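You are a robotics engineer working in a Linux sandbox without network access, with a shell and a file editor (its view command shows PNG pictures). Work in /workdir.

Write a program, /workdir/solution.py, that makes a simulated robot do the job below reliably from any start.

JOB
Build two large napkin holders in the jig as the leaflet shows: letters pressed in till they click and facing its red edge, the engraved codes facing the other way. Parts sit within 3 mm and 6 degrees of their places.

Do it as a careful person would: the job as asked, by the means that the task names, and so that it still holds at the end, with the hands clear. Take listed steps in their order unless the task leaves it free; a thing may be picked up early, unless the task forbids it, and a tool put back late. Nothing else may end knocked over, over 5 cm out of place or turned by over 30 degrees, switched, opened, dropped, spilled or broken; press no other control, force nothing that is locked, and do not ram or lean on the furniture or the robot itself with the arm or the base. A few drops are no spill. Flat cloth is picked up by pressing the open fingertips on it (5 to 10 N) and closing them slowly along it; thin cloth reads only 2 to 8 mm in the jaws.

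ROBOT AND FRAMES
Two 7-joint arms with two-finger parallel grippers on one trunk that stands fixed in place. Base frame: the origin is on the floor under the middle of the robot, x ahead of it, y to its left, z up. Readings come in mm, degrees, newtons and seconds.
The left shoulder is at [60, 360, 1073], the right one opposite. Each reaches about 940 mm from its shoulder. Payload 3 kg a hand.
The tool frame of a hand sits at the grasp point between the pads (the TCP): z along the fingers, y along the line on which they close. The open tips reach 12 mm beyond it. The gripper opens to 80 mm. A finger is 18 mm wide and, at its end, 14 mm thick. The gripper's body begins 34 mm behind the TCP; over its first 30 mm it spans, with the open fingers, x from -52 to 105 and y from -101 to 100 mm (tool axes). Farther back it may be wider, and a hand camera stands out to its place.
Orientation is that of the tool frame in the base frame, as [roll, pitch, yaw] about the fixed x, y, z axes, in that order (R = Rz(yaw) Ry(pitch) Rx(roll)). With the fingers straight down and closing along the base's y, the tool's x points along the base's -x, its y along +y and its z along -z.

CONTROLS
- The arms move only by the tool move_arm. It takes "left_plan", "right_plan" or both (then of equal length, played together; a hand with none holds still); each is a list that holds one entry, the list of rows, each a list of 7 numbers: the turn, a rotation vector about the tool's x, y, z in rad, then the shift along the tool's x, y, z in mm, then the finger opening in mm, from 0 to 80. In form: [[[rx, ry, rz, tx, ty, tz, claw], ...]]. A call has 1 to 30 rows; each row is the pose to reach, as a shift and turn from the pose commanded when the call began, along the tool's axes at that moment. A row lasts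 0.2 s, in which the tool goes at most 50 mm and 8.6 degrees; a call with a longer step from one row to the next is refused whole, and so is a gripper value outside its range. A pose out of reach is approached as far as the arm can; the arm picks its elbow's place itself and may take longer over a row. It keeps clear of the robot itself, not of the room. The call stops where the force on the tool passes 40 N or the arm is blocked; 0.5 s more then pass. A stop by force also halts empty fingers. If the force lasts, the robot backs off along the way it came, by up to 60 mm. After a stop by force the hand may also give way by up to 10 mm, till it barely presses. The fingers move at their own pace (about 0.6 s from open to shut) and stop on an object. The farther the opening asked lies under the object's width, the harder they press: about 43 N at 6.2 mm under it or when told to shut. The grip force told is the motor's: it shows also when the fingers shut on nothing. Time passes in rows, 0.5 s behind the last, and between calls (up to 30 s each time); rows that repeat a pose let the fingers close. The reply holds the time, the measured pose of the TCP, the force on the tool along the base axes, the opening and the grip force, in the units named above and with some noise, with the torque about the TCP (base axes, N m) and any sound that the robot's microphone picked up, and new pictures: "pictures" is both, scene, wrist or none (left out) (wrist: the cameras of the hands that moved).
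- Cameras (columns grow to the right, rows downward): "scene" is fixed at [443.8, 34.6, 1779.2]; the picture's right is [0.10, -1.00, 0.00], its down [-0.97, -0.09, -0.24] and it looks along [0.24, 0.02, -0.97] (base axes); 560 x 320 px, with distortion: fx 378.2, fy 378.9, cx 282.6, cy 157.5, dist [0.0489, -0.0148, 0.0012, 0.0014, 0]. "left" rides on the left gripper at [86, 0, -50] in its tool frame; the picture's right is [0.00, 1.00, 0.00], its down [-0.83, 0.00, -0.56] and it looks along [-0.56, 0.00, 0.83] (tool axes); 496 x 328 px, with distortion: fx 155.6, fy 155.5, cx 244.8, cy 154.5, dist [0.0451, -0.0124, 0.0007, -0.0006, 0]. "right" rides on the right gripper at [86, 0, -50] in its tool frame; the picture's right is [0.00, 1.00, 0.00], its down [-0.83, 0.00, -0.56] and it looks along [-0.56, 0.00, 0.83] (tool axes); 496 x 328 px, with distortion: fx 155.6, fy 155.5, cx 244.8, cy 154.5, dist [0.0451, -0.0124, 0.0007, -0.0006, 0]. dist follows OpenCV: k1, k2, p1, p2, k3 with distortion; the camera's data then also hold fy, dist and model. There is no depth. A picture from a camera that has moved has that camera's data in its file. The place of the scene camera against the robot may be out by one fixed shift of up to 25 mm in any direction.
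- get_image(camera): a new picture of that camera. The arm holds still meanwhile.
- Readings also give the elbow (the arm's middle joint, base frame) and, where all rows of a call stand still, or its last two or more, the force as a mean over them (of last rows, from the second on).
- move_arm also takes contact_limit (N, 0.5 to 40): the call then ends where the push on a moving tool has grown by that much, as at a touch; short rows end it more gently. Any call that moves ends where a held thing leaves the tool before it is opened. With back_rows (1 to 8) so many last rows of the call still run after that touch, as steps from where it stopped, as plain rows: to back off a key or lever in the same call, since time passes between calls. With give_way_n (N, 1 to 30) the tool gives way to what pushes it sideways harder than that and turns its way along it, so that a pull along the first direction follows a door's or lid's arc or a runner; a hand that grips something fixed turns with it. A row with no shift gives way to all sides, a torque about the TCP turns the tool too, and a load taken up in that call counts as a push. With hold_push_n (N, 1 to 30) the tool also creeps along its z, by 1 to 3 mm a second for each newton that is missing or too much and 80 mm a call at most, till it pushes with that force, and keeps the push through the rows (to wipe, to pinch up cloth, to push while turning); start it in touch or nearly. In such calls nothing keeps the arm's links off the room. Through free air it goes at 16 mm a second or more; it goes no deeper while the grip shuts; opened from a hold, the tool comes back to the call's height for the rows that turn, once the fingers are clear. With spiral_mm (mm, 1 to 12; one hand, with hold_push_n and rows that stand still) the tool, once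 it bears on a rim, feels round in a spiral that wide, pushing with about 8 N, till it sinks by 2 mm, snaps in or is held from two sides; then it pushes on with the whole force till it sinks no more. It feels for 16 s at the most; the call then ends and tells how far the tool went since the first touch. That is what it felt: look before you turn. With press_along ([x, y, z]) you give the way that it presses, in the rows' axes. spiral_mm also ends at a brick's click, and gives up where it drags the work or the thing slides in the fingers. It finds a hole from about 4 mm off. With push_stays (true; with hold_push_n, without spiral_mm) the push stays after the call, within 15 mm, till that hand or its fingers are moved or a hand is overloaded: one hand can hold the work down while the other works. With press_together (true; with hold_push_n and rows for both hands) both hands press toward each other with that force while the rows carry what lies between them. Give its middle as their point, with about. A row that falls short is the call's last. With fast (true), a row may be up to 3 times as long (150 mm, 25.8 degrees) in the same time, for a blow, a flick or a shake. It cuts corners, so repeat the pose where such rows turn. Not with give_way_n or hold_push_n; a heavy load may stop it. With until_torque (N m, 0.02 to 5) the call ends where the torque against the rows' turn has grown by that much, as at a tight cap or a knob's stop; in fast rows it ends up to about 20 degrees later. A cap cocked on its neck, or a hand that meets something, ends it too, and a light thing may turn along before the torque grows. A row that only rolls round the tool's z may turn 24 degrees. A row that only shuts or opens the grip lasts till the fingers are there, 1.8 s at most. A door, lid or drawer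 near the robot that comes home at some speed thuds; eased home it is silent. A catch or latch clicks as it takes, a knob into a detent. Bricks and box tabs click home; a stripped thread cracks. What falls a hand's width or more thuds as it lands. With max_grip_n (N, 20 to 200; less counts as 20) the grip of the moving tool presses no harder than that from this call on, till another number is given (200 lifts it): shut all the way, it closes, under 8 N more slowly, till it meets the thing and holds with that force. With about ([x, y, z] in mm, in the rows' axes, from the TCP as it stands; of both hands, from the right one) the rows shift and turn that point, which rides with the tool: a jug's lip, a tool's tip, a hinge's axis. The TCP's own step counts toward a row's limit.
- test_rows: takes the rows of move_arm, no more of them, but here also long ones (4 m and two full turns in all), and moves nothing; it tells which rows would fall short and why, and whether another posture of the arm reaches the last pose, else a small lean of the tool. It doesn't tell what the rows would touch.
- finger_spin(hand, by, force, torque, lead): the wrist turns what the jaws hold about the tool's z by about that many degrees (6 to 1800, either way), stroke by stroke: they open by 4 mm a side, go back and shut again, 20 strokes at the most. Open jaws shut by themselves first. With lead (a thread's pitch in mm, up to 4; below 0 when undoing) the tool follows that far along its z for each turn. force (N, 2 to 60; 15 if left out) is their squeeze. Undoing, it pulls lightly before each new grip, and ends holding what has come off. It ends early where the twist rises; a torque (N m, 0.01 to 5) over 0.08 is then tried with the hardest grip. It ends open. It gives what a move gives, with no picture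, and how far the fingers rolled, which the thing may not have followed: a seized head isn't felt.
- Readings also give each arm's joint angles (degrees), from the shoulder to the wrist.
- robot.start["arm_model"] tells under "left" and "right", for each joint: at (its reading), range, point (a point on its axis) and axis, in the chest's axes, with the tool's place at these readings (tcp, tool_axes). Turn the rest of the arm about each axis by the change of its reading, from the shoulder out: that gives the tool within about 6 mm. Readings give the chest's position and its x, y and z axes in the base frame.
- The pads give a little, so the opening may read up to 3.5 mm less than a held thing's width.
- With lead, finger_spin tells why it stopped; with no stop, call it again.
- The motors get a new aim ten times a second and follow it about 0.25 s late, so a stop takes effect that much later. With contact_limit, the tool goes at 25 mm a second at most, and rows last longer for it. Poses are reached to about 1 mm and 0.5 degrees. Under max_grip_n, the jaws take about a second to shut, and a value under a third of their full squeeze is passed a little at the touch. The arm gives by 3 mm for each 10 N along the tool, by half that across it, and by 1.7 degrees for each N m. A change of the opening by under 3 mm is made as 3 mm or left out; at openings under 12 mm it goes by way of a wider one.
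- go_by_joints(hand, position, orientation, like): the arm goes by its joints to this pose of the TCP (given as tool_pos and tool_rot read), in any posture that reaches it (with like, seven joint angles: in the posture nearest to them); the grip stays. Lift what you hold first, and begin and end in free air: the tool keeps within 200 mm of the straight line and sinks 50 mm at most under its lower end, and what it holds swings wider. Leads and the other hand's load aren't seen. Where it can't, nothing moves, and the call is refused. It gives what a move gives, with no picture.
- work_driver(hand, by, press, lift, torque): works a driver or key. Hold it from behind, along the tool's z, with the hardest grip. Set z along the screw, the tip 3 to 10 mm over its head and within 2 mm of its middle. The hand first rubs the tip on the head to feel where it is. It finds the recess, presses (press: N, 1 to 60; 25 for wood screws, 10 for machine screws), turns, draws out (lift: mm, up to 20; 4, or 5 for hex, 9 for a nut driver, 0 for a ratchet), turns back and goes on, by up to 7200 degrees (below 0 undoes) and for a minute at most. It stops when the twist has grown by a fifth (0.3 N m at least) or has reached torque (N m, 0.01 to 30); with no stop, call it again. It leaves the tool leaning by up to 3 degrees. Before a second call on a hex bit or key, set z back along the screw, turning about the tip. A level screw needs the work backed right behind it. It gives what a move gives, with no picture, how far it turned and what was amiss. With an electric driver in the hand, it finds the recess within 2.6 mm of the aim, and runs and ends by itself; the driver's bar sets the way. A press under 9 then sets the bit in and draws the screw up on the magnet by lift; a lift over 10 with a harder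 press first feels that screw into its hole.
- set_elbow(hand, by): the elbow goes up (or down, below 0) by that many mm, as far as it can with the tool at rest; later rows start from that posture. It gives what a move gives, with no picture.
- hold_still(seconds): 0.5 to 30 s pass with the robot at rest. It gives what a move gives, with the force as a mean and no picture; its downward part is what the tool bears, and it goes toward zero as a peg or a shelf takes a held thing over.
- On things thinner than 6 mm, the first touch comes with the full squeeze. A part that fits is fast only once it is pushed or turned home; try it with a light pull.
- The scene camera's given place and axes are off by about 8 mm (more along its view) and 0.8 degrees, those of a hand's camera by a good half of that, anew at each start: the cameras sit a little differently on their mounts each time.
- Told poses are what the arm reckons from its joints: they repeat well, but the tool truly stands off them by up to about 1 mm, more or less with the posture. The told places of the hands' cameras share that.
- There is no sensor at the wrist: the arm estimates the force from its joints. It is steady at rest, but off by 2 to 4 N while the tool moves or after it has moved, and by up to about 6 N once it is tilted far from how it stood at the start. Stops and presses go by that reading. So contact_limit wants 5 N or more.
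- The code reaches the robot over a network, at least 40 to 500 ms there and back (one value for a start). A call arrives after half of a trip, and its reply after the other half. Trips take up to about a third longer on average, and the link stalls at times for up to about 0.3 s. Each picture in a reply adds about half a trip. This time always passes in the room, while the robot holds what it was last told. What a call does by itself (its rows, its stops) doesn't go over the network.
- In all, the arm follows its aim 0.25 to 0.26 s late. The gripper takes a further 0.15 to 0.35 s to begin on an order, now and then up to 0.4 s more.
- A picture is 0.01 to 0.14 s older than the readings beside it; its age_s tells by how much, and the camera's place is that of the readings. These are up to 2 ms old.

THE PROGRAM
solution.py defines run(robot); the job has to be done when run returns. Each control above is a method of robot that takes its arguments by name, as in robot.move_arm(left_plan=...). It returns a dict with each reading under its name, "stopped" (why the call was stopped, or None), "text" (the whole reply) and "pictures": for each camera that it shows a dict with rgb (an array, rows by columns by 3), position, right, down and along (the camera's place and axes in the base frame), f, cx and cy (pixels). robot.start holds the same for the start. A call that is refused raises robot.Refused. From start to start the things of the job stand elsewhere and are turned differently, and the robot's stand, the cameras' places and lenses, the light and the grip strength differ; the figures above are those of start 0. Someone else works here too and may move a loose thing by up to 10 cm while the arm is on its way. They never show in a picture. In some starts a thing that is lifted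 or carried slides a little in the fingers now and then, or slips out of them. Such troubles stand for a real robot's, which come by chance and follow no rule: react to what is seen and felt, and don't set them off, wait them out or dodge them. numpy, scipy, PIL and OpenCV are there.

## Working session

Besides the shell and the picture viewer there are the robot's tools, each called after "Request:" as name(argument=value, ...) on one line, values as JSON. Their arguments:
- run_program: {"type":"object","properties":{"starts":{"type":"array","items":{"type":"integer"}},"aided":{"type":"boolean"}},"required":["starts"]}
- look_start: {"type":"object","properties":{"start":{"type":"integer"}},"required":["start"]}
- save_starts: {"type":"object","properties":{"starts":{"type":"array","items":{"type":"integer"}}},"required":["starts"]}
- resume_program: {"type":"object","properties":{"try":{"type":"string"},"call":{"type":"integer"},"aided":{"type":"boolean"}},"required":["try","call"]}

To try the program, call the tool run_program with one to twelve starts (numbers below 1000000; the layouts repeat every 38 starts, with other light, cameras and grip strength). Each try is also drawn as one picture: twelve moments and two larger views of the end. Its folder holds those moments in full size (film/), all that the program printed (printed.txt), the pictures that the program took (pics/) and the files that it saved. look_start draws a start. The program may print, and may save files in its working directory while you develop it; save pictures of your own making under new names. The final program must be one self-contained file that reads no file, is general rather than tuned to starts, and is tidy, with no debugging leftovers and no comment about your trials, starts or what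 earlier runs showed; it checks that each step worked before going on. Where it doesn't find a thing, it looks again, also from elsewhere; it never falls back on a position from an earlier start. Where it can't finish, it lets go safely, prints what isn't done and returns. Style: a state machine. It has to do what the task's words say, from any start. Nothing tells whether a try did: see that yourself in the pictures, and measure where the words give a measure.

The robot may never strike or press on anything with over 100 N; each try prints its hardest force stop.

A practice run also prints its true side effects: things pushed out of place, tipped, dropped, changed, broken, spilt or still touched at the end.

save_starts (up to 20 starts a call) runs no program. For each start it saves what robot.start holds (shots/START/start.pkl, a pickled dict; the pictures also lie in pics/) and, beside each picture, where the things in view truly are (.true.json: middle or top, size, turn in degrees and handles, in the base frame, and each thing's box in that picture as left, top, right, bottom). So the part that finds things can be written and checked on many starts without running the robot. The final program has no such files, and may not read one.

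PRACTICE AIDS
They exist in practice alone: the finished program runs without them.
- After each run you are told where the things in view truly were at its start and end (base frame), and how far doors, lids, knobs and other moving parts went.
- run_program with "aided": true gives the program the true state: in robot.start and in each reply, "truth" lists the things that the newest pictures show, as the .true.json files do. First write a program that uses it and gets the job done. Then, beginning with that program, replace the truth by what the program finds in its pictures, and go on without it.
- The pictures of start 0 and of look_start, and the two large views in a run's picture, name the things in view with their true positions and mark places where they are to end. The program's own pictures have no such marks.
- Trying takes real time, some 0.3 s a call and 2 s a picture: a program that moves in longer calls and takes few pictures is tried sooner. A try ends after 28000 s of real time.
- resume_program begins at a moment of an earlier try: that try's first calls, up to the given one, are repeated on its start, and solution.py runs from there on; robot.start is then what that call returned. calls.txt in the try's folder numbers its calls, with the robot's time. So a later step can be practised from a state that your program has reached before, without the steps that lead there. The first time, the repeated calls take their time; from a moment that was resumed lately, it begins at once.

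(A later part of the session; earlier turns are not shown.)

```bash
cd /workdir; cat src/2_vision.py
```

```text
# ---------------------------------------------------------------- vision

BARS = [cv2.line(np.zeros((17, 17), np.uint8), (8 - a, 8 - b), (8 + a, 8 + b), 1) for a, b in (
    (8, 0), (8, 3), (6, 6), (3, 8), (0, 8), (-3, 8), (-6, 6), (-8, 3))]


def camera_pose(picture):
    pose = shift(*picture['position'])
    pose[:3, :3] = Rotation.from_matrix(np.array([picture['right'], picture['down'], picture['along']], float).T).as_matrix()
    return pose


class View:
    """A picture with its camera's told pose, which `mount` corrects in the camera's own axes."""

    def __init__(self, picture, told, mount=np.eye(4), tool=None, opening=80.0):
        self.told, self.mount, self.tool = told, mount, tool
        self.focal = np.array([picture['f'], picture.get('fy', picture['f'])])
        self.centre = np.array([picture['cx'], picture['cy']])
        self.dist = picture.get('dist', np.zeros(5))
        self.rgb = np.asarray(picture['rgb'], np.float32) / 255
        red, green, blue = np.moveaxis(self.rgb, 2, 0)
        self.light = (red + green) / 2
        self.wood = np.minimum(red, green) - 0.8 * blue
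        self.tint = 0.3 * (np.minimum(red, green) - blue) / (green + 0.06)
        self.red = red - np.maximum(green, blue)
        self.free = np.zeros(red.shape, np.uint8)
        self.free[2:-2, 2:-2] = 1
        if tool is not None:
            self._mask_hand(opening)

    def _mask_hand(self, opening):
        def block(*sections):
            points = [(a * x, side * (opening / 2 + y), z) for x, ys, z in sections for y in ys for a in (-1, 1)]
            cv2.fillPoly(self.free, [cv2.convexHull(np.round(self.project(apply(self.tool, points))).astype(np.int32))], 0)

        for side in (-1, 1):
            block((9.5, (0, 14.5), 12), (9.5, (0, 14.5), -9))
            block((9.5, (7, 14.5), -9), (12, (12, 31), -36))
        self.free[int(self.project(apply(self.tool, (34, 0, -34)))[1]):] = 0

    @property
    def pose(self):
        return self.told @ self.mount

    def project(self, points, pose=None):
        """Pixels of points in the base frame; those out of sight land far outside the picture."""
        pose = self.pose if pose is None else pose
        q = (points - pose[:3, 3]) @ pose[:3, :3]
        depth = np.maximum(q[..., 2], 1.0)
        x, y = q[..., 0] / depth, q[..., 1] / depth
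        k1, k2, p1, p2 = self.dist[:4]
        r = np.minimum(x * x + y * y, 4.0)
        radial = 1 + k1 * r + k2 * r * r
        pixels = np.stack([x * radial + 2 * p1 * x * y + p2 * (r + 2 * x * x),
                           y * radial + p1 * (r + 2 * y * y) + 2 * p2 * x * y], -1) * self.focal + self.centre
        return np.where(((q[..., 2] > 1) & (r < 4))[..., None], pixels, -1e3)

    def sees(self, pixels):
        return map_coordinates(self.free, [pixels[..., 1], pixels[..., 0]], order=0) > 0

    def flatten(self, channel, plane, half, scale):
        """A channel as it lies on a plane, v upward, and where it is seen."""
        n = np.round(np.array(half) * scale).astype(int)
        u, v = np.meshgrid(np.arange(-n[0], n[0] + 1) / scale, np.arange(n[1], -n[1] - 1, -1) / scale)
        pixels = self.project(apply(plane, np.dstack([u, v, 0 * u]))).astype(np.float32)
        return cv2.remap(channel, pixels, None, cv2.INTER_LINEAR), cv2.remap(self.free, pixels, None, cv2.INTER_NEAREST) > 0

    def search(self, shape, plane, reach, angles=(0,), scale=1.0):
        """Matches of a shape on a plane, within reach of its origin: (score, pose), best first."""
        image, seen = self.flatten(getattr(self, shape.channel), plane, [reach + np.hypot(*shape.half) + shape.margin + 2] * 2, scale)
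        seen = seen.astype(np.float32)
        image = image * seen
        middle = np.array(image.shape) // 2
        n = int(reach * scale)
        window = np.s_[middle[0] - n:middle[0] + n + 1, middle[1] - n:middle[1] + n + 1]
        scores = []
        for angle in angles:
            face, mask = shape.template(scale, angle)
            face = cv2.GaussianBlur(face, (0, 0), 0.7) * mask
            count, t, tt, i, ii, it = (cv2.filter2D(a, -1, b)[window].astype(float) for a, b in (
                (seen, mask), (seen, face), (seen, face * face), (image, mask), (image * image, mask), (image, face)))
            count = np.maximum(count, 1)
            spread = np.maximum(tt - t * t / count, 0.02 * count) * (np.maximum(ii - i * i / count, 0) + 0.01 ** 2 * count)
            scores.append((it - t * i / count) / np.sqrt(spread) * np.minimum(1, count / mask.sum() / 0.8))
        best, which = np.max(scores, 0), np.argmax(scores, 0)
        matches = []
        for _ in range(4):
            row, column = np.unravel_index(best.argmax(), best.shape)
            matches.append((best[row, column], plane @ shift((column - n) / scale, (n - row) / scale) @ turn('z', angles[which[row, column]])))
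            cv2.circle(best, (int(column), int(row)), int(shape.half.min() * scale), -1.0, -1)
        return matches

    def facing(self, shape, pose):
        """How squarely the camera sees the shape's face, or below zero its back."""
        return unit(apply(inv(pose), self.pose[:3, 3]) + (0, 0, shape.thickness / 2))[2]

    def edges(self, shape, pose, reach, chosen):
        """Where the outline's points are seen: (points, pixels, normals, weights) and how many were sought."""
        behind = self.facing(shape, pose) < 0
        points = shape.points[chosen] - (0, 0, shape.thickness * behind)
        pixels = self.project(apply(pose, points))
        along = self.project(apply(pose, points + 0.5 * shape.tangents[chosen])) - pixels
        along /= np.linalg.norm(along, axis=1, keepdims=True) + 1e-9
        normals = np.c_[along[:, 1], -along[:, 0]] * (-1 if behind else 1)
        offsets = np.arange(-reach - 1.5, reach + 1.51, 0.25)
        rays = pixels[:, None] + offsets[None, :, None] * normals[:, None]
        visible = self.sees(pixels) & self.sees(pixels - 2 * normals) & self.sees(pixels + normals)
        if shape.bright_walls:
            visible &= np.cross(shape.tangents[chosen], apply(inv(pose), self.pose[:3, 3]) - points)[:, 2] < 5
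        image = getattr(self, shape.channel)
        profile = np.mean([map_coordinates(image, np.moveaxis((rays + d * along[:, None])[..., ::-1], 2, 0), order=1, mode='nearest')
                           for d in (-0.7, 0, 0.7)], 0)
        fall = -4 * gaussian_filter1d(profile, 2.2, axis=1, order=1, mode='nearest')
        peak = 6 + (fall * np.exp(-0.5 * (offsets / (1.2 * reach)) ** 2))[:, 6:-6].argmax(1)
        rows = np.arange(len(points))
        for _ in range(2):
            peak += np.sign(fall[rows, peak + 1] - fall[rows, peak - 1]).astype(int) * (
                np.maximum(fall[rows, peak + 1], fall[rows, peak - 1]) > fall[rows, peak])
        a, b, c = (fall[rows, peak + k] for k in (-1, 0, 1))
        offset = offsets[peak] + 0.125 * (c - a) / np.maximum(2 * b - a - c, 1e-6)
        strong = np.percentile(b[visible], 75) if visible.any() else 1.0
        found = visible & (b >= np.maximum(a, c)) & (b > max(0.012, 0.25 * strong))
        seen = pixels + offset[:, None] * normals
        return (points[found], seen[found], normals[found], np.minimum(b[found] / strong, 1)), visible.sum()

    def spots(self, points, pose, reach):
        """Where dark holes are seen, in the form of `edges`, as two marks each."""
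        found, seen = [], []
        for point, pixel in zip(points, self.project(apply(pose, points))):
            radius = 1.6 * self.focal[0] / np.linalg.norm(apply(pose, point) - self.pose[:3, 3])
            n = int(reach + radius + 5)
            if not self.sees(pixel + np.array(box(0, 0, 2 * radius + 5, 2 * radius + 5))).all():
                continue
            corner = np.round(pixel) - n
            patch = cv2.getRectSubPix(self.light, (2 * n + 1, 2 * n + 1), tuple(np.round(pixel)))
            dark = 1 - patch / np.maximum(cv2.morphologyEx(cv2.GaussianBlur(patch, (0, 0), 0.7), cv2.MORPH_CLOSE, np.ones((int(radius + 3) * 2 + 1,) * 2)), 0.02)
            grid = np.dstack(np.meshgrid(np.arange(2 * n + 1), np.arange(2 * n + 1)))
            smooth = cv2.GaussianBlur(dark, (0, 0), 0.5 * radius)
            at = grid.reshape(-1, 2)[(smooth * (np.linalg.norm(grid - n, axis=2) <= reach + 1)).argmax()]
            depth = dark[at[1], at[0]]
            if depth < 0.2:
                continue
            for _ in range(3):
                weight = np.clip(dark - 0.4 * depth, 0, None) * (np.linalg.norm(grid - at, axis=2) < radius + 2)
                at = (weight[..., None] * grid).sum((0, 1)) / weight.sum()
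            found += [point] * 2
            seen += [corner + at] * 2
        return (np.reshape(found, (-1, 3)), np.reshape(seen, (-1, 2)), np.tile(np.eye(2), (len(found) // 2, 1)), np.full(len(found), 6.0))

    def match_holes(self, holes, guess, reach, spread):
        """The pose near the guess at which a pattern of holes falls on dark dots."""
        scale, half = 2.0, np.abs(holes[:, :2]).max(0) + reach + 8
        image, seen = self.flatten(self.light, guess, half, scale)
        around = cv2.morphologyEx(cv2.GaussianBlur(image, (0, 0), 1.0), cv2.MORPH_CLOSE, np.ones((17, 17)))
        dark = cv2.GaussianBlur(1 - image / np.maximum(around, 0.02), (0, 0), 1.6)
        dark -= np.max([cv2.morphologyEx(dark, cv2.MORPH_OPEN, bar) for bar in BARS], 0)
        dark *= cv2.erode(seen.astype(np.uint8), np.ones((9, 9)))
        rows, columns = np.nonzero((dark == cv2.dilate(dark, np.ones((9, 9)))) & (dark > 0.08))
        if len(rows) < 3:
            return guess
        dots = np.c_[columns - image.shape[1] // 2, image.shape[0] // 2 - rows, 0 * rows] / scale
        worth = np.minimum(dark[rows, columns] / 0.25, 1)

        def merit(pose):
            return (worth * np.exp(-(cdist(apply(pose, holes), dots) / 3) ** 2)).max(1).sum()

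        turned = [turn('z', angle) for angle in np.arange(-12, 13, 3)]
        tries = [shift(*(dot - hole)) @ pose for pose in turned for hole in apply(pose, holes) for dot in dots
                 if np.linalg.norm(dot - hole) <= reach]
        if not tries:
            return guess
        distances = cdist(apply(max(tries, key=merit), holes), dots)
        paired = distances.min(1) < 5
        pixels = self.project(apply(guess, dots[distances.argmin(1)[paired]]))
        x = np.zeros(6)
        for tolerance in (50.0, 2.0):
            x = solve(lambda x: (pixels - self.project(apply(guess @ from_vector(x), holes[paired]))).ravel(), np.ones(pixels.size), x, spread, tolerance)
        return guess @ from_vector(x)

    def misses(self, marks, pose, camera=None):
        points, pixels, normals, _ = marks
        return ((pixels - self.project(apply(pose, points), camera)) * normals).sum(1)


def solve(misses, weights, start, spread, scale):
    """Robust least squares. `spread` is how far each unknown may be expected to lie from zero."""
    x, spread = np.array(start, float), np.asarray(spread, float)
    for _ in range(4):
        r = misses(x)
        slopes = np.array([(misses(x + step) - r) * 100 for step in np.eye(len(x)) / 100]).T
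        w = weights / (1 + (r / scale) ** 2) ** 2 / 0.3 ** 2
        x -= np.linalg.solve(slopes.T @ (w[:, None] * slopes) + np.diag(spread ** -2), slopes.T @ (w * r) + x / spread ** 2)
    return x


FLAT = (0.02, 0.02, 10, 10, 10, 0.02)           # spreads: turns about and shifts along u, v, w
LYING = (0.15, 0.15, 10, 10, 10, 0.5)
FREE = (3, 3, 10, 10, 10, 4)


class Fit:
    """The pose of a shape from its edges and holes in views, and the share of them that agree."""

    def __init__(self, shape, views, guess, spread=LYING, reach=4.0, where=None, holes=None):
        chosen = np.ones(len(shape.points), bool) if where is None else where(shape.points, shape.tangents)
        holes = shape.holes if holes is None else np.reshape(holes, (-1, 3))
        x = np.zeros(7)
        for r in [r for r in (10.0, 6.0, 4.0, 2.5) if r <= reach] + [1.5, 1.5]:
            pose = guess @ from_vector(x)
            edges, sought = zip(*(view.edges(shape, pose, r, chosen) for view in views))
            spots = [view.spots(holes[:len(holes) * (r <= 4)] - (0, 0, shape.thickness * (view.facing(shape, pose) < 0)), pose, r) for view in views]
            self.marks = [tuple(np.concatenate(pair) for pair in zip(e, s)) for e, s in zip(edges, spots)]
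            is_edge = np.concatenate([np.r_[np.ones(len(e[0])), np.zeros(len(s[0]))] for e, s in zip(edges, spots)])

            def misses(x):
                pose = guess @ from_vector(x)
                return np.concatenate([view.misses(m, pose) for view, m in zip(views, self.marks)]) - x[6] * is_edge

            x = solve(misses, np.concatenate([m[3] for m in self.marks]), x, (*spread, 0.15), 0.5 * r)
        self.pose, self.bloom = guess @ from_vector(x), x[6]
        good = np.abs(misses(x)) < 0.7
        self.share = (good * is_edge).sum() / max(sum(sought), 0.3 * chosen.sum() * len(views), 1)
        self.holes = int((good * (1 - is_edge)).sum()) // 2
        self.scatter = np.median(np.abs(misses(x))) if len(good) else np.inf


def calibrate(sightings, height=None):
    """The mount that makes views agree, the things' poses and the scatter in pixels that is left.

    `sightings` holds (shape, view, fit) of things that lie flat and still, at that height if it is
    known. Each view may also be a little off by itself, as the arm's told poses are.
    """
    poses = {shape: at_height(levelled(fit.pose), height or fit.pose[2, 3]) for shape, _, fit in sightings}
    views = list(dict.fromkeys(view for _, view, _ in sightings))

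    def misses(x):
        mount, *errors = [from_vector(vector) for vector in x[1:].reshape(-1, 6)]
        things = {shape: pose @ error for (shape, pose), error in zip(poses.items(), errors)}
        cameras = {view: view.told @ error @ mount for view, error in zip(views, errors[len(poses):])}
        return np.concatenate([view.misses(fit.marks[0], things[shape], cameras[view]) for shape, view, fit in sightings]) - x[0]

    spread = (0.5,) + (0.4, 0.4, 0.4, 4, 4, 4) + (0.1, 0.1, 10, 10, 10, 0.1 if height else 10) * len(poses) + (0.07, 0.07, 0.07, 0.35, 0.35, 0.35) * len(views)
    x = np.zeros(len(spread))
    for scale in (20.0, 0.7):
        x = solve(misses, 0.2 * np.concatenate([fit.marks[0][3] for *_, fit in sightings]), x, spread, scale)
    mount, *errors = [from_vector(vector) for vector in x[1:].reshape(-1, 6)]
    return mount, {shape: pose @ error for (shape, pose), error in zip(poses.items(), errors)}, np.median(np.abs(misses(x)))
```

```bash
cd /workdir; cat src/3_arm.py
```

```text
# ---------------------------------------------------------------- the arms

class Failed(Exception):
    """A step did not work."""


AHEAD = turn('z', -90)          # a frame in which v points away from the robot
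TRAVEL_HEIGHT = 905.0
LONGEST_STRETCH = 715.0
WRIST_DOWN = np.array((20, 15, 0, 120, 0, 55, -120))            # postures, as joint angles
WRIST_AHEAD = np.array((30, 25, -5, 125, -135, 45, -20))
WRIST_INWARD = np.array((15, 0, 0, 135, 65, 35, 75))
WRIST_ROUND = np.array((45, 35, -38, 110, -20, 52, 110))
WRIST_LEANING = np.array((10, 20, -5, 115, 45, 55, -115))
SWING = ((0, 0, 0), (65, -35, 35), (50, 0, 55), (30, 0, 72), (0, 0, 75))     # from down to ahead: heading, yaw, tilt
WOBBLE = [shift(*(2.0 * (1 - k / 17) * np.array([np.cos(2.1 * k), np.sin(2.1 * k), (-1) ** k]))) for k in range(18)]


def by_corner(pose, side):
    """The tool's pose that puts a corner of the fingertips, toward the camera (1) or away from it (-1), at `pose`."""
    return pose @ shift(-9 * side, 0, -12)


def line(start, end, step=45.0, angle=8.0):
    """Evenly spaced poses after `start`, up to `end`."""
    distance, degrees = gap(start, end)
    count = max(1, int(np.ceil(max(distance / step, degrees / angle))))
    vector = to_vector(inv(start) @ end)
    return [start @ from_vector(vector * k / count) for k in range(1, count + 1)]


class Arm:
    """One arm. `aim` is the pose last commanded and `pose` the one last measured.
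    `load` is the part in the hand and `held` its pose in the tool's frame."""

    def __init__(self, robot, side):
        self.robot, self.side = robot, side
        self.sign = 1 if side == 'left' else -1
        self.chest, self.model = shift(*robot.start['chest position']), robot.start['arm_model'][side]
        self.shoulder = apply(self.chest, self.model['point'][0])
        self.mount = np.eye(4)
        self.claw, self.clicks = 80.0, 0
        self.load = self.held = None
        self.staging = (560, self.sign * 220, 1010)
        self.parking = shift(430, self.sign * 370, 1000) @ AHEAD @ self.hand(45)
        self.read(robot.start)
        self.aim = self.pose
        self.camera = inv(self.pose) @ camera_pose(robot.start['pictures'][side])

    def read(self, reply, aim=None):
        self.pose = shift(*reply[f'{self.side}_tool_pos']) @ turn('xyz', reply[f'{self.side}_tool_rot'])
        self.force = np.array(reply[f'{self.side}_ft_force'])
        self.opening = reply[f'{self.side}_gripper_width']
        self.joints = np.array(reply[f'{self.side}_joint angles'])
        self.stopped, self.pictures = reply['stopped'], reply.get('pictures')
        self.aim = self.pose if self.stopped else aim
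        self.clicks += 'snap' in reply['text']
        if self.load and (self.opening < 2 or 'left the tool' in reply['text']):
            self.unload(Status.ASTRAY)
            raise Failed(f'it slipped out of the {self.side} hand')

    # ------------------------------------------------------------ poses

    def hand(self, yaw=0.0, tilt=0.0, lean=0.0):
        """An orientation in a frame with w up. At zero the fingers point down and close along u,
        with the camera toward v. Yaw turns the camera outward, lean tips the fingers inward and
        tilt tips them toward v."""
        return turn('zyx', (self.sign * yaw, -self.sign * lean, tilt)) @ turn('xz', (180, 90))

    def pinch(self, u, v, depth, tilt):
        """The tool's pose on a face: closing along u, its lowest edge at (u, v) and that deep."""
        return by_corner(shift(u, v, -depth) @ self.hand(0, tilt), 1 if tilt < 0 else -1)

    def attitude(self, pose):
        """How far the fingers are swung from straight down, as a rotation vector, and the yaw."""
        swing = unit(np.array([pose[1, 2], -pose[0, 2], 0])) * np.degrees(np.arccos(np.clip(-pose[2, 2], -1, 1)))
        yaw = self.sign * heading(from_vector(np.r_[-swing, 0, 0, 0]) @ pose)
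        return np.r_[swing, (yaw + 55) % 360 - 55]

    def stretch(self, pose):
        """The distance from the shoulder to the wrist at this pose."""
        to_wrist = (self.shoulder - pose[:3, 3]) @ pose[:3, :3] + (0, 0, 207)
        return np.hypot(to_wrist[2], np.hypot(*to_wrist[:2]) - 88)

    def forward(self, joints):
        """The tool's pose at these joint angles."""
        pose, tool = self.chest, shift(*self.model['tcp'])
        tool[:3, :3] = np.transpose(self.model['tool_axes'])
        for point, axis, angle in zip(np.array(self.model['point']), np.array(self.model['axis']), joints - self.model['at']):
            pose = pose @ shift(*point) @ from_vector(np.r_[axis * angle, 0, 0, 0]) @ shift(*-point)
        return pose @ tool

    def solve_joints(self, pose, posture):
        """The joint angles nearest to the posture that give the pose."""
        low, high = np.transpose(self.model['range']) + ((2,), (-2,))
        return least_squares(lambda q: np.r_[to_vector(inv(pose) @ self.forward(q)) * (3, 3, 3, 1, 1, 1), 0.003 * (q - posture)],
                             np.clip(posture, low + 1, high - 1), bounds=(low, high), max_nfev=60).x

    def least_tilt(self, pose_at, start=0.0, limit=LONGEST_STRETCH - 10):
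        """The smallest tilt from `start` on at which the arm reaches `pose_at(tilt)`."""
        for tilt in np.arange(start, max(start + 5, 70), 0.5):
            if self.stretch(pose_at(tilt)) <= limit:
                return tilt
        raise Failed(f'the {self.side} arm cannot reach that far')

    def facing(self, place, distance, yaw=0.0, tilt=0.0, lean=0.0):
        """A pose from which the camera sees the place beside the fingers."""
        return place @ self.hand(yaw, tilt, lean) @ shift(0.33 * distance - 86, 0, 50 - 0.95 * distance)

    def over(self, place, distance=130.0, yaw=0.0, tilt=20.0, lean=0.0):
        """Like `facing`, with more tilt where the reach asks for it."""
        tilt = self.least_tilt(lambda t: self.facing(place, distance, yaw, t, lean), tilt, LONGEST_STRETCH - 20)
        return self.facing(place, distance, yaw, tilt, lean)

    @property
    def turned_up(self):
        """Whether the wrist is turned over, so that the fingers can point ahead."""
        return self.joints[4] < -75 and self.aim[0, 2] > 0.7

    # ------------------------------------------------------------ motions

    def play(self, poses, claw=None, **options):
        """Goes through the poses. False if something stopped the arm."""
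        self.claw = self.claw if claw is None else claw
        for k in range(0, len(poses), 20):
            vectors = [to_vector(inv(self.aim) @ pose) for pose in poses[k:k + 20]]
            rows = [[float(x) for x in (*np.radians(v[:3]), *v[3:], self.claw)] for v in vectors]
            self.read(self.robot.move_arm(**{f'{self.side}_plan': [rows]}, **options), poses[k:k + 20][-1])
            if self.stopped:
                return False
        return True

    def move(self, *targets, step=45.0, angle=8.0):
        """Goes through free air, and checks that it got there."""
        for _ in range(2):
            poses = [p for a, b in zip((self.aim,) + targets, targets) for p in line(a, b, step, angle)]
            if not self.play(poses + poses[-1:]):
                break
            distance, degrees = gap(self.aim, self.pose)
            if distance < 6 and degrees < 2:
                return
            note('off', to_vector(inv(self.aim) @ self.pose))
            self.aim, targets = self.pose, targets[-1:]
        raise Failed(f'the {self.side} arm did not get to its pose ({self.stopped or "out of reach"})')

    def sweep(self, target):
        """Poses that lead straight to the target and turn the way round that the wrist allows."""
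        a, b = (np.r_[self.attitude(pose), pose[:3, 3]] for pose in (self.aim, target))
        count = int(max(np.linalg.norm((b - a)[:3]) + abs(b[3] - a[3]), np.linalg.norm((b - a)[4:]) / 5.5) / 8) + 1
        steps = [a + (b - a) * k / count for k in range(1, count)]
        return [from_vector(np.r_[x[:3], x[4:]]) @ AHEAD @ self.hand(x[3]) for x in steps] + [target]

    def rise(self, height):
        if self.aim[2, 3] < height - 1:
            self.move(at_height(self.aim, height))

    def travel(self, target, height=TRAVEL_HEIGHT):
        """Goes up, across and down."""
        self.rise(height)
        self.move(*self.sweep(at_height(target, max(height, target[2, 3]))))
        if target[2, 3] < height:
            self.move(target)

    def by_joints(self, pose, posture):
        """Goes to the pose by the joints, in the posture nearest to that one. False if there is no way."""
        angles = Rotation.from_matrix(pose[:3, :3]).as_euler('xyz', degrees=True)
        try:
            reply = self.robot.go_by_joints(hand=self.side, position=pose[:3, 3].tolist(), orientation=angles.tolist(),
                                            like=self.solve_joints(pose, posture).tolist())
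        except self.robot.Refused as e:
            note('refused', desc(pose), e)
            return False
        self.read(reply, pose)
        note('joints', self.side, self.joints.round(), '%.1f' % self.robot.dt)
        if self.stopped:
            raise Failed(f'the {self.side} arm was stopped ({self.stopped})')
        return True

    def repose(self, point, orientation, posture):
        """Goes to a point in free air, and there by the joints to that orientation and posture."""
        for x, outward, z in ((0, 0, 0), (-20, 30, 20), (20, -30, 30), (0, 60, 50)):
            self.move(placed(self.aim, np.add(point, (x, self.sign * outward, z))))
            if self.by_joints(placed(orientation, self.aim[:3, 3]), posture):
                return
        raise Failed(f'the {self.side} wrist found no way to turn over')

    def by_steps(self, poses, posture):
        """Turns the wrist through poses at one place to a posture, in steps so short that the fingers stay near it."""
        self.move(*self.sweep(poses[0]))
        postures = np.linspace(self.joints, posture, len(poses))
        if not all(self.by_joints(pose, posture) for pose, posture in zip(poses[1:], postures[1:])):
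            self.repose(raised(self.aim, 110)[:3, 3], poses[-1], posture)

    def swing(self, place, up):
        """Turns the fingers from down to ahead, or back."""
        poses = [place @ turn('z', self.sign * outward) @ self.hand(yaw, tilt) for outward, yaw, tilt in SWING]
        self.by_steps(poses if up else poses[::-1], WRIST_AHEAD if up else WRIST_DOWN - (0, 0, 0, 0, 0, 0, 45))

    def turn_up(self):
        if not self.turned_up:
            self.repose(self.staging, AHEAD @ self.hand(0, 70), WRIST_AHEAD)

    def park(self):
        """Takes the arm out of the way, in its plain posture."""
        if gap(self.aim, self.parking)[0] > 1:
            self.rise(960)
            if self.turned_up:
                self.move(shift(*self.staging) @ AHEAD @ self.hand(0, 70))
            self.repose(self.staging, self.parking, WRIST_DOWN)
            self.move(self.parking)

    def lean(self, target, step=1.5):
        """Goes toward a target that lies a little inside something. Gives the pose at which it rests."""
        self.play(line(self.aim, target, step, 2.0) + [target] * 2)
        return self.pose

    def settle(self, target, tolerance=0.35, point=(0, 0, 0)):
        """Brings a point of the tool's frame to rest where the target has it, in fading wobbles, which free
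        the joints of their friction. What is left of the error is the arm's sag, and goes into `aim`."""
        for k in range(6):
            self.move(*[target @ wobble for wobble in WOBBLE])
            error = apply(self.pose, point) - apply(target, point)
            if gap(self.pose, target)[1] > 0.7:
                self.aim = self.pose
            elif (np.abs(error) < tolerance).all():
                break
            else:
                self.aim = shift(*error / (k + 1)) @ self.aim

    def touch(self, place, v, tilt):
        """The pose of a level face, at the height at which the shut fingertips feel it."""
        tips = self.pinch(0, v, 0, tilt)
        self.move(raised(place, 3) @ tips)
        for depth in (2.5, 4.5, 6.5):
            felt = at_height(place, (self.lean(raised(place, -depth) @ tips, 1) @ inv(tips))[2, 3])
            note('touch', (felt - place)[2, 3], self.force)
            if (felt - place)[2, 3] > 1.3 - depth:
                break
        self.move(raised(felt, 8) @ tips)
        return felt

    # ------------------------------------------------------------ the fingers and the camera

    def grip(self, opening, force=200):
        """Opens or shuts the fingers."""
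        self.play([self.aim] * 3, opening, max_grip_n=force)

    def seize(self, part, pose, width, force=200):
        """Shuts the fingers on the part at that pose, and checks that they hold something of that width."""
        before = self.claw
        self.grip(0, force)
        note('seize', part.name, self.opening, width)
        if not width - 3.5 < self.opening < width + 2:
            self.grip(min(max(before, width + 8), 80))
            raise Failed(f'the {self.side} hand did not get hold of it')
        self.load, self.held = part, inv(self.pose) @ pose
        part.status = Status.HELD

    def unload(self, status):
        self.load.pose, self.load.status = self.pose @ self.held, status
        self.load = None

    def release(self, opening, status):
        """Lets go of the load, which then has that status."""
        self.unload(status)
        self.grip(min(opening, 80))

    def look(self):
        """Comes to rest and takes a picture."""
        self.play([self.aim], pictures='wrist')
        return View(self.pictures[self.side], self.pose @ self.camera, self.mount, self.pose, self.opening)
```

```bash
cd /workdir; cat src/4_kit.py
```

```text
# ---------------------------------------------------------------- a kit and its parts

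UPRIGHT = turn('x', 90)         # a plate that stands with its face toward the red edge
TRAY_TOP = 12.3                 # the faces of the characters on their rails, in the jig's frame
CALIBRATION_VIEWS = [(105, 200, 0, 20), (150, 110, 0, 20), (55, 110, 0, 20), (105, 120, 0, -5), (105, 130, 0, 45),
                     (105, 120, 45, 10), (105, 120, 90, 0, -15), (105, 120, 90, 0, 15), (105, 120, 135, 0),
                     (135, 110, 180, -10), (75, 110, 180, -10)]
AROUND = np.array(sorted(product(range(-2, 3), repeat=2), key=lambda p: p[0] ** 2 + 1.1 * p[1] ** 2))


class Status(Enum):
    WAITING = auto()            # at its home
    ASTRAY = auto()             # somewhere near its pose
    HELD = auto()
    FITTED = auto()
    LEFT = auto()               # given up


def find_jig(arm):
    """The jig's pose, from its red edge."""
    for x, outward, tilt in ((560, 60, 25), (480, 0, 15), (620, 160, 35), (560, -60, 25)):
        arm.travel(shift(x, outward * arm.sign, 1000) @ AHEAD @ arm.hand(0, tilt))
        view = arm.look()
        score, pose = view.search(RED_EDGE, shift(730, 0, 748) @ AHEAD, 200, range(-12, 13, 3), 0.5)[0]
        fit = Fit(RED_EDGE, [view], pose, FLAT)
        note('jig', score, fit.share)
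        if score > 0.5:
            return fit.pose @ shift(0, 46.4)
    raise Failed('the jig was not found')


class Kit:
    """The pocket and the parts on one side, with the arm on that side and the other as its helper."""

    def __init__(self, arm, helper, jig):
        self.arm, self.helper, self.jig = arm, helper, jig
        self.out = -arm.sign
        self.pocket = self.other = self.foot = self.front = self.rear = None
        self.characters = []

    def place(self, outward, v, w):
        return self.jig @ shift(self.out * outward, v, w)

    def calibrate(self):
        """Finds how the arm's camera sits, from views of the two letters and a touch on one of them."""
        arm = self.arm
        trays = {glyph.shape: glyph.tray for glyph in GLYPHS if not glyph.digit}

        def centre_jig(poses):
            self.jig = shift(*np.mean([(pose - self.place(*trays[shape], TRAY_TOP))[:3, 3] for shape, pose in poses], 0)) @ self.jig

        sightings = []
        for outward, distance, *angles in CALIBRATION_VIEWS:
            arm.travel(arm.over(self.place(outward, -129.5, TRAY_TOP), distance, *angles), 0 if sightings else TRAVEL_HEIGHT)
            view = arm.look()
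            matches = {shape: view.search(shape, self.place(*tray, TRAY_TOP), 25 if sightings else 45)[0][1] for shape, tray in trays.items()}
            fits = {shape: Fit(shape, [view], pose, (0.7, 0.7, 10, 10, 10, 5)) for shape, pose in matches.items()}
            seen = [shape for shape in trays if fits[shape].share > 0.6]
            if seen and not sightings:
                centre_jig((shape, matches[shape]) for shape in seen)
            sightings += [(shape, view, fits[shape]) for shape in seen]
        if len(sightings) < 6:
            raise Failed(f'the {arm.side} camera did not see the letters')
        _, poses, _ = calibrate(sightings)
        letter, v = (poses[LETTER_N], 0) if LETTER_N in poses else (poses[LETTER_K], -6)
        arm.grip(0)
        arm.travel(raised(letter, 20) @ arm.pinch(0, v, 0, 3), 0)
        height = arm.touch(letter, v, 3)[2, 3]
        arm.grip(80)
        arm.mount, poses, scatter = calibrate(sightings, height)
        note('mount', to_vector(arm.mount), scatter, len(sightings))
        if scatter > 0.5:
            raise Failed(f'the views of the {arm.side} camera do not agree')
        centre_jig(poses.items())

    def measure_pocket(self):
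        arm, self.pocket = self.arm, self.place(POCKET_U, 0, 0)
        views = []
        for distance, *angles in ((150, 0, 30), (130, 90, 10, -10)):
            arm.travel(arm.over(self.pocket @ shift(0, -10), distance, *angles), 860)
            views.append(arm.look())
        top = raised(self.pocket, FENCE_HEIGHT)
        guesses = [top] + [pose for reach in (6, 25) for _, pose in views[0].search(FENCES, top, reach, (-2, 0, 2))[:1]]
        fit = max((Fit(FENCES, views, guess, LYING[:5] + (3,)) for guess in guesses), key=lambda fit: fit.share)
        note('pocket', desc(fit.pose), fit.share, to_vector(inv(top) @ fit.pose))
        if fit.share < 0.65:
            raise Failed(f'the {arm.side} pocket was not found')
        self.pocket = raised(levelled(fit.pose), -FENCE_HEIGHT)
        self.jig = self.pocket @ shift(-self.out * POCKET_U)

    def list_parts(self, other):
        self.other = other
        self.foot = Foot(self)
        self.front = DrilledPlate(self)
        self.rear = EngravedPlate(self)
        self.characters = [Character(self, glyph) for glyph in GLYPHS]

    def watch(self, height=37.0, tilt=60.0, lean=15.0):
        """The helper's view from the front, of a place that high over the foot."""
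        helper = self.helper
        pose = helper.over(self.foot.pose @ shift(-self.out * 20, -25, height), 200, 0, tilt, lean)
        if not helper.turned_up:
            helper.turn_up()
            helper.travel(shift(-50) @ pose)
        helper.move(pose)
        return helper.look()

    def overhead(self):
        """The arm's view from right above the foot, between the plates."""
        arm = self.arm
        self.helper.park()
        arm.travel(arm.over(levelled(self.foot.pose) @ shift(0, -17), 235, 0, 15), 920)
        return arm.look()


class Part:
    """A part of a kit. It waits at `home`, and `pose` is where it was last seen or left.

    It is built in by `find`, `take` and `install`, once the part that it `needs` is fitted."""

    def __init__(self, kit, name, shape, home, needs=None):
        self.kit, self.arm, self.helper, self.out = kit, kit.arm, kit.helper, kit.out
        self.name, self.shape, self.needs = f'{kit.arm.side} {name}', shape, needs
        self.home = self.pose = home
        self.status, self.failures = Status.WAITING, 0

    def accept(self, fit, share):
        """Takes the fit for the part's pose at home, if it is good enough."""
        note('find', self.name, desc(inv(self.pose) @ fit.pose), fit.share, fit.holes)
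        if fit.share < share:
            self.status = Status.ASTRAY
            raise Failed('it is not where it was expected')
        self.pose = fit.pose

    def sight(self, arm, distance, height=TRAVEL_HEIGHT, spread=LYING, **angles):
        """Looks at the part where it lies flat, and fits its shape."""
        arm.travel(arm.over(levelled(self.pose), distance, **angles), height)
        view = arm.look()
        return Fit(self.shape, [view], view.search(self.shape, levelled(self.pose), 25, range(-10, 11, 5))[0][1], spread)

    def back_off(self):
        """Takes the hands out of tight places, after a step has failed."""
        for arm in (self.arm, self.helper):
            if arm.load:
                arm.move(raised(arm.aim, 20))
            elif gap(arm.aim, arm.parking)[0] > 1:
                arm.move(arm.aim @ shift(0, 0, -25))


class Foot(Part):
    def __init__(self, kit):
        super().__init__(kit, 'foot', FOOT, kit.place(315, -200.5, 14.6))

    @property
    def seat(self):
        return raised(self.kit.pocket, FOOT_THICKNESS)

    def find(self):
        self.helper.park()
        self.accept(self.sight(self.arm, 170, yaw=180, tilt=0), 0.45)

    def take(self):
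        """Pushes the foot a little away from the rack behind it, and grips it across its width."""
        arm = self.arm
        arm.grip(0)
        start, end = (by_corner(levelled(self.pose) @ shift(0, v, -6) @ arm.hand(180, 10), 1) for v in (34, 22))
        arm.travel(start, 0)
        arm.move(end, step=3)
        arm.move(raised(start, 25))
        arm.grip(80)
        self.pose = self.pose @ shift(0, -8)
        self.accept(self.sight(arm, 170, 0, yaw=180, tilt=0), 0.45)
        gripped = levelled(self.pose) @ shift(0, -7)
        arm.travel(by_corner(gripped @ shift(self.out * 10, 0, -6) @ arm.hand(90, 3, 20), 1))
        arm.seize(self, gripped, FOOT_WIDTH)
        arm.move(shift(-15, 0, 30) @ arm.aim)

    def measure_hold(self):
        arm = self.arm
        fit = Fit(FOOT, [arm.look()], arm.pose @ arm.held, FREE, 10)
        note('held', desc(inv(arm.pose @ arm.held) @ fit.pose), fit.share)
        arm.held = inv(arm.pose) @ fit.pose

    def install(self):
        """Lays the foot between the fences. Where the reach asks for a tilt, it is slid against the near ones."""
        arm, pocket = self.arm, self.kit.pocket

        def pose_at(tilt, u=0.0, v=0.0, w=0.0):
            return pocket @ shift(u, v - FOOT_WIDTH / 2, w) @ turn('x', tilt) @ shift(0, FOOT_WIDTH / 2, FOOT_THICKNESS) @ inv(arm.held)

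        self.measure_hold()
        tilt = arm.least_tilt(lambda t: pose_at(t, 0, 2), 1)
        behind = 2.5 if tilt > 7 else 0.0
        if gap(arm.aim, pose_at(tilt))[0] > 80:
            arm.move(*[placed(arm.aim, self.kit.place(70, v, 45)[:3, 3]) for v in (-200, -65)])
        arm.travel(pose_at(tilt, 0, behind, 25), 0)
        self.measure_hold()
        for u, v in 1.2 * AROUND[:9] + (0, behind):
            arm.settle(pose_at(tilt, u, v, 9), 0.5)
            height = (arm.lean(pose_at(tilt, u, v, -2)) - pose_at(tilt))[2, 3]
            note('down', tilt, u, v, height, arm.force)
            if height < (4.4 if behind else 2.5):
                break
        else:
            raise Failed('it did not go between the fences')
        arm.lean(pose_at(tilt, u, v, height))
        if behind:
            arm.lean(pose_at(tilt, u, -2, height), 1)
            arm.lean(placed(arm.aim, arm.pose[:3, 3]))
        arm.release(FOOT_WIDTH + 6, Status.ASTRAY)
        arm.move(raised(arm.aim, 30))
        arm.grip(80)
        self.pose = self.seat
        self.accept(self.sight(arm, 140, 0, FREE, tilt=25), 0.45)
        if not self.seated(self.pose):
            raise Failed('it does not lie flat in its pocket')
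        self.status = Status.FITTED

    def measure_seat(self):
        """Looks again where the foot lies, past the plate that stands in its front slots."""
        fit = Fit(FOOT, [self.kit.overhead()], self.pose, LYING, 4, lambda points, _: points[:, 1] > -12)
        note('foot', to_vector(inv(self.pose) @ fit.pose), to_vector(inv(self.seat) @ fit.pose), fit.share)
        if fit.share > 0.5 and self.seated(fit.pose):
            self.pose = fit.pose

    def seated(self, pose):
        error = to_vector(inv(self.seat) @ pose)
        return np.abs(error[:3]).max() < 2.5 and np.abs(error[3:]).max() < 3
```

```bash
cd /workdir; cat src/5_plates.py
```

```text
# ---------------------------------------------------------------- the plates

BASE = shift(0, SHOULDER, -THICKNESS / 2)       # the line on which a plate stands


def above_foot(points, _):
    return points[:, 1] > SHOULDER + 4


def between_pads(held):
    """The nearest pose in the hand at which a plate lies flat between the pads."""
    normal = np.array([0, np.sign(held[1, 2]), 0])
    pose = placed(from_vector(np.r_[np.degrees(np.cross(held[:3, 2], normal)), 0, 0, 0]) @ held, held[:3, 3])
    pose[1, 3] = normal[1] * THICKNESS / 2
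    return pose


class Plate(Part):
    """A plate, whose face is the side that ends toward the red edge. Its slots are at `slot_v`.

    From the block on the helper's side, the helper lifts it by a tab and hands it to the arm."""

    def __init__(self, kit, name, shape, slot_v):
        self.block, self.slot_v = kit.other.place(315, 22.5, 51.3), slot_v
        super().__init__(kit, name, shape, self.block, kit.foot)

    @property
    def seat(self):
        return levelled(self.kit.foot.pose) @ shift(0, self.slot_v - THICKNESS / 2, -SHOULDER) @ UPRIGHT

    def stands(self, view):
        """Whether the view from above shows the plate in its slots. If so, its pose is noted."""
        fits = [Fit(self.shape, [view], self.leaning(self.seat, lean), (1.5, 0.7, 1, 3, 3, 1.5), 6, above_foot, ()) for lean in (-4, 0, 4)]
        fit = max(fits, key=lambda fit: fit.share)
        u, v, w = apply(inv(self.seat) @ fit.pose, (0, PLATE_TOP, 0)) - (0, PLATE_TOP, 0)
        note('stands', self.name, u, v, w, fit.share)
        if fit.share < 0.5 or max(abs(u), abs(v)) > 4:
            return False
        self.pose = self.leaning(self.seat, np.degrees(w / (PLATE_TOP - SHOULDER)))
        return True

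    def lean(self, pose):
        """How far the plate's top leans toward the red edge."""
        return to_vector(inv(self.seat) @ pose)[0]

    def leaning(self, pose, degrees):
        return pose @ BASE @ turn('x', degrees - self.lean(pose)) @ inv(BASE)

    def by_top(self, depth, outward=48.0):
        """The arm's pose with its fingers astride the plate's top."""
        return shift(self.out * outward, PLATE_TOP - depth, -THICKNESS / 2) @ inv(UPRIGHT) @ self.arm.hand(90, 0, 35)

    def find(self):
        self.arm.park()
        self.accept(self.sight(self.helper, 140, tilt=25), 0.45)

    def take(self):
        giver, plate = self.helper, levelled(self.pose)

        def pose_at(tilt, clear=-0.8):
            return by_corner(plate @ shift(-self.out * SLOT_U, SHOULDER - clear, -9) @ giver.hand(0, tilt), 1)

        tilt = giver.least_tilt(pose_at)
        self.arm.grip(30)
        self.arm.travel(self.meeting() @ self.by_top(12) @ shift(0, 0, -110))
        giver.grip(TAB_WIDTH + 11)
        giver.travel(pose_at(tilt, 7), 880)
        giver.settle(pose_at(tilt, 4), 0.6)
        giver.lean(pose_at(tilt))
        giver.seize(self, plate, TAB_WIDTH)
        giver.move(raised(giver.aim, 20))

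    def meeting(self):
        """The plate's pose as it changes hands."""
        return self.kit.place(45, -55, 145) @ UPRIGHT

    def measure_hold(self, holder, viewer):
        fit = self.fit(viewer.look(), holder.pose @ holder.held)
        note('held', desc(inv(holder.pose @ holder.held) @ fit.pose), fit.share, fit.holes)
        holder.held = inv(holder.pose) @ fit.pose

    def hand_over(self):
        arm, giver = self.arm, self.helper
        self.measure_hold(giver, giver)
        if not giver.turned_up:
            giver.rise(890)
            giver.swing(self.kit.other.place(120, -75, 165), up=True)
        giver.travel(self.meeting() @ inv(giver.held), 885)
        self.measure_hold(giver, giver)
        plate = giver.pose @ giver.held
        arm.move(plate @ self.by_top(12) @ shift(0, 0, -30))
        arm.move(plate @ self.by_top(12), step=15)
        arm.seize(self, plate, THICKNESS)
        giver.release(40, Status.HELD)
        giver.move(giver.aim @ shift(0, 0, -70))
        self.measure_hold(arm, giver)
        arm.held = between_pads(arm.held)

    def hover(self, height, across=0.0, behind=0.0, tilt=None):
        """The arm's pose with the held plate that high over its slots, its top tipped toward the
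        robot as far as the arm's reach asks for."""
        def pose_at(t):
            tabs = shift(0, TAB_END, -THICKNESS / 2)
            return self.seat @ shift(across, height, -behind) @ tabs @ turn('x', t) @ inv(tabs) @ inv(self.arm.held)

        return pose_at(self.arm.least_tilt(pose_at, 0, LONGEST_STRETCH - 3) if tilt is None else tilt)

    def install(self):
        arm = self.arm
        if self.helper.load is self:
            self.hand_over()
        self.line_up()
        for across, behind in (1.6, 1.3) * AROUND[:21 if self.failures else 9]:
            seat = self.hover(0, across, behind)
            arm.move(raised(seat, 15))
            arm.settle(raised(seat, 13), 0.5, apply(arm.held, (0, TAB_END, 0)))
            height = (arm.lean(raised(seat, 3.5), 2.5) - seat)[2, 3]
            if height < 5.5:
                height = (arm.lean(raised(seat, -3), 2.5) - seat)[2, 3]
            note('insert', across, behind, desc(inv(self.seat) @ arm.pose @ arm.held), arm.force)
            if -2.2 < height < 3.5:
                break
        else:
            raise Failed('its tabs did not find their slots')
        arm.lean(raised(seat, height))
        arm.release(14, Status.ASTRAY)
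        arm.move(self.in_reach(self.hover(height, across, behind, 0)), step=3)
        arm.move(arm.aim @ shift(0, 0, -50))
        if not self.stands(self.kit.overhead()):
            raise Failed('it does not stand in its slots')
        self.status = Status.FITTED

    def in_reach(self, pose):
        """The pose, with the fingers tipped away from the robot as far as the arm's reach asks for."""
        def pose_at(tilt):
            return placed(turn('y', -tilt) @ pose, pose[:3, 3])

        return pose_at(self.arm.least_tilt(pose_at, 0, LONGEST_STRETCH - 3))

    def straighten(self):
        """Sets the standing plate upright between the nearly shut fingers."""
        arm = self.arm
        astride = self.in_reach(self.leaning(self.pose, 0) @ self.by_top(0, 58))
        arm.grip(30)
        arm.travel(astride @ shift(0, 0, -40), 930)
        arm.settle(astride, 0.5)
        for opening in (20, 13, 8.5, 8.5, 30):
            arm.grip(opening)
        arm.move(astride @ shift(0, 0, -50))


class DrilledPlate(Plate):
    """The front plate. While a character is pressed in, the helper backs it at the v of `backstop`."""

    def __init__(self, kit):
        super().__init__(kit, 'drilled plate', DRILLED, -SLOT_V)
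        self.backstop, self.backed = THICKNESS / 2 - SLOT_V + 0.5, False

    def fit(self, view, guess):
        return Fit(DRILLED, [view], view.match_holes(DRILLED.holes, guess, 15, FREE), FREE, 2.5)

    def line_up(self):
        """Brings the plate over its slots, where the helper sees it together with the foot."""
        arm, foot = self.arm, self.kit.foot.pose
        arm.move(self.hover(70))
        view = self.kit.watch()
        seen = Fit(FOOT, [view], view.search(FOOT, foot, 8)[0][1], (0.4, 0.4, 1, 5, 5, 3))
        arm.move(self.hover(16))
        fit = self.fit(self.helper.look(), arm.pose @ arm.held)
        note('plate', desc(inv(arm.pose @ arm.held) @ fit.pose), fit.share, fit.holes, 'foot', desc(inv(foot) @ seen.pose), seen.share)
        error = to_vector(inv(arm.pose @ arm.held) @ shift(*(foot - seen.pose)[:3, 3]) @ fit.pose)
        arm.held = arm.held @ from_vector(error * (0, 0, 1, 1, 1, 0))

    def open_holes(self):
        return DRILLED.holes[[hole for c in self.kit.characters if c.status is not Status.FITTED for hole in c.glyph.holes]]

    def see(self, view, leans=(-2, 0.5, 3), behind=0.0):
        """The standing plate as this view of the arm's camera shows it, sought at these leans."""
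        holes = self.open_holes()
        height = 0.4 if len(holes) > 4 and not behind else 0.02
        spread = (1, 0.7, 1, 2, 2, 2) if len(holes) == len(DRILLED.holes) else (1, 0.5, 0.15, 1.5, height, 1.5)
        fits = []
        for lean in leans:
            guess = self.leaning(self.pose @ shift(0, 0, -behind), lean)
            guess = Fit(DRILLED, [view], guess, (1, 0.02, 0.02, 1, 0.02, 1), 10, above_foot, holes[:0]).pose
            fits.append(Fit(DRILLED, [view], guess, spread, 4, above_foot, holes))
        fit = max(fits, key=lambda fit: fit.share + fit.holes / 10)
        note('plate', to_vector(inv(self.kit.pocket @ shift(0, -SLOT_V - THICKNESS / 2, FOOT_THICKNESS - SHOULDER) @ UPRIGHT) @ fit.pose), fit.holes, fit.share)
        return fit.pose

    def backing(self):
        """The helper's pose with its open fingers astride the plate's inner top corner, the rear one against the plate."""
        pocket = self.kit.pocket
        u = apply(inv(pocket), self.pose[:3, 3])[0]
        corner = pocket @ shift(u - self.out * 67, self.backstop, FOOT_THICKNESS - SHOULDER + 46.5)
        return corner @ turn('xz', (42, -self.out * 67)) @ turn('xz', (180, 90)) @ shift(0, self.out * 4.9, -12)

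    def way_in(self):
        """The helper's poses from where it stands by up to the plate."""
        backing = self.backing()
        return shift(0, self.out * 120, 90) @ backing, shift(0, self.out * 25, 45) @ backing, backing @ shift(0, 0, -20)

    def stand_by(self):
        helper, standby = self.helper, self.way_in()[0]
        if gap(helper.aim, standby)[0] > 20:
            self.arm.park()
            helper.park()
            helper.grip(28)
            helper.repose(helper.staging, standby, WRIST_INWARD)
            helper.move(at_height(standby, 980), standby)

    def back(self):
        """Sets the helper's fingers astride the plate, so that it stands upright and can be pushed on."""
        helper, self.backed = self.helper, True
        helper.move(*self.way_in()[1:])
        helper.move(self.backing(), step=5)
        helper.grip(13)
        for _ in range(2 * (len(self.open_holes()) == len(DRILLED.holes))):
            self.pose = self.see(self.arm.look(), (-1, 1.5))
            lean = self.lean(self.pose)
            self.backstop += 1.65 * np.clip(lean - 0.3, -2, 2.5) if abs(lean) > 0.7 else -1.0
            helper.move(self.backing(), step=1)
            if lean > 0.7:
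                break

    def free(self):
        if self.backed:
            self.helper.grip(28)
            self.helper.move(*self.way_in()[::-1])
            self.backed = False


class EngravedPlate(Plate):
    """The rear plate. It waits upright in a rack, with its code toward the robot."""

    def __init__(self, kit):
        super().__init__(kit, 'engraved plate', ENGRAVED, SLOT_V)
        self.home = self.pose = kit.place(315, -110.5 - THICKNESS / 2, 56) @ UPRIGHT @ ENGRAVED.flip
        self.needs = kit.front

    def fit(self, view, guess):
        return Fit(SHADED, [view], guess, FREE, 10)

    def find(self):
        arm, views = self.arm, []
        self.helper.park()
        arm.park()
        self.kit.foot.measure_seat()
        if self.home is self.block:
            return super().find()
        for outward, tilt in ((25, 35), (-25, 25)):
            place = self.pose @ ENGRAVED.flip @ inv(UPRIGHT) @ shift(self.out * outward, 0, 10)
            arm.travel(arm.over(place, 180, 0, tilt), 0 if views else TRAVEL_HEIGHT)
            views.append(arm.look())
        self.accept(Fit(SHADED, views, self.pose, FREE, 10), 0.4)

    def take(self):
        """Lifts the plate out of its rack and turns its code away."""
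        if self.home is self.block:
            return super().take()
        arm, grasp = self.arm, self.pose @ self.by_top(8)
        arm.grip(30)
        arm.rise(980)
        arm.repose(raised(grasp, 140)[:3, 3], grasp, WRIST_ROUND)
        arm.move(grasp @ shift(0, 0, -40))
        arm.settle(grasp, 0.5)
        arm.seize(self, self.pose, THICKNESS)
        arm.held = inv(self.by_top(8))
        arm.move(raised(arm.aim, 30), step=10)
        arm.move(raised(arm.aim, 35))
        arm.by_steps([self.kit.place(300, -130, 212) @ arm.hand(180 + 90 * way, 0, -35 * way) for way in (1, 0, -1)], WRIST_LEANING)
        arm.move(self.hover(130, self.out * 170))

    def line_up(self):
        """Shows the plate to the helper over the one in front, to see whether it has slid, and lowers it behind that."""
        arm = self.arm
        if apply(inv(self.seat), arm.aim[:3, 3])[2] > 30:
            arm.move(self.hover(130, 0, -75))
        arm.move(self.hover(130))
        view = self.kit.watch(175, 88, 0)
        fit = max((Fit(SHADED, [view], arm.pose @ arm.held @ turn('z', roll), (0.5, 0.5, 5, 5, 5, 1), 10) for roll in (0, -7, 7)), key=lambda fit: fit.share)
        error = to_vector(inv(arm.pose @ arm.held) @ fit.pose) * (0, 0, 1, 1, 1, 0)
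        note('rear', desc(inv(arm.pose @ arm.held) @ fit.pose), fit.share)
        if fit.share > 0.5 and (np.abs(error[2:5]) > (1.8, 2, 3)).any():
            arm.held = arm.held @ from_vector(error)
```

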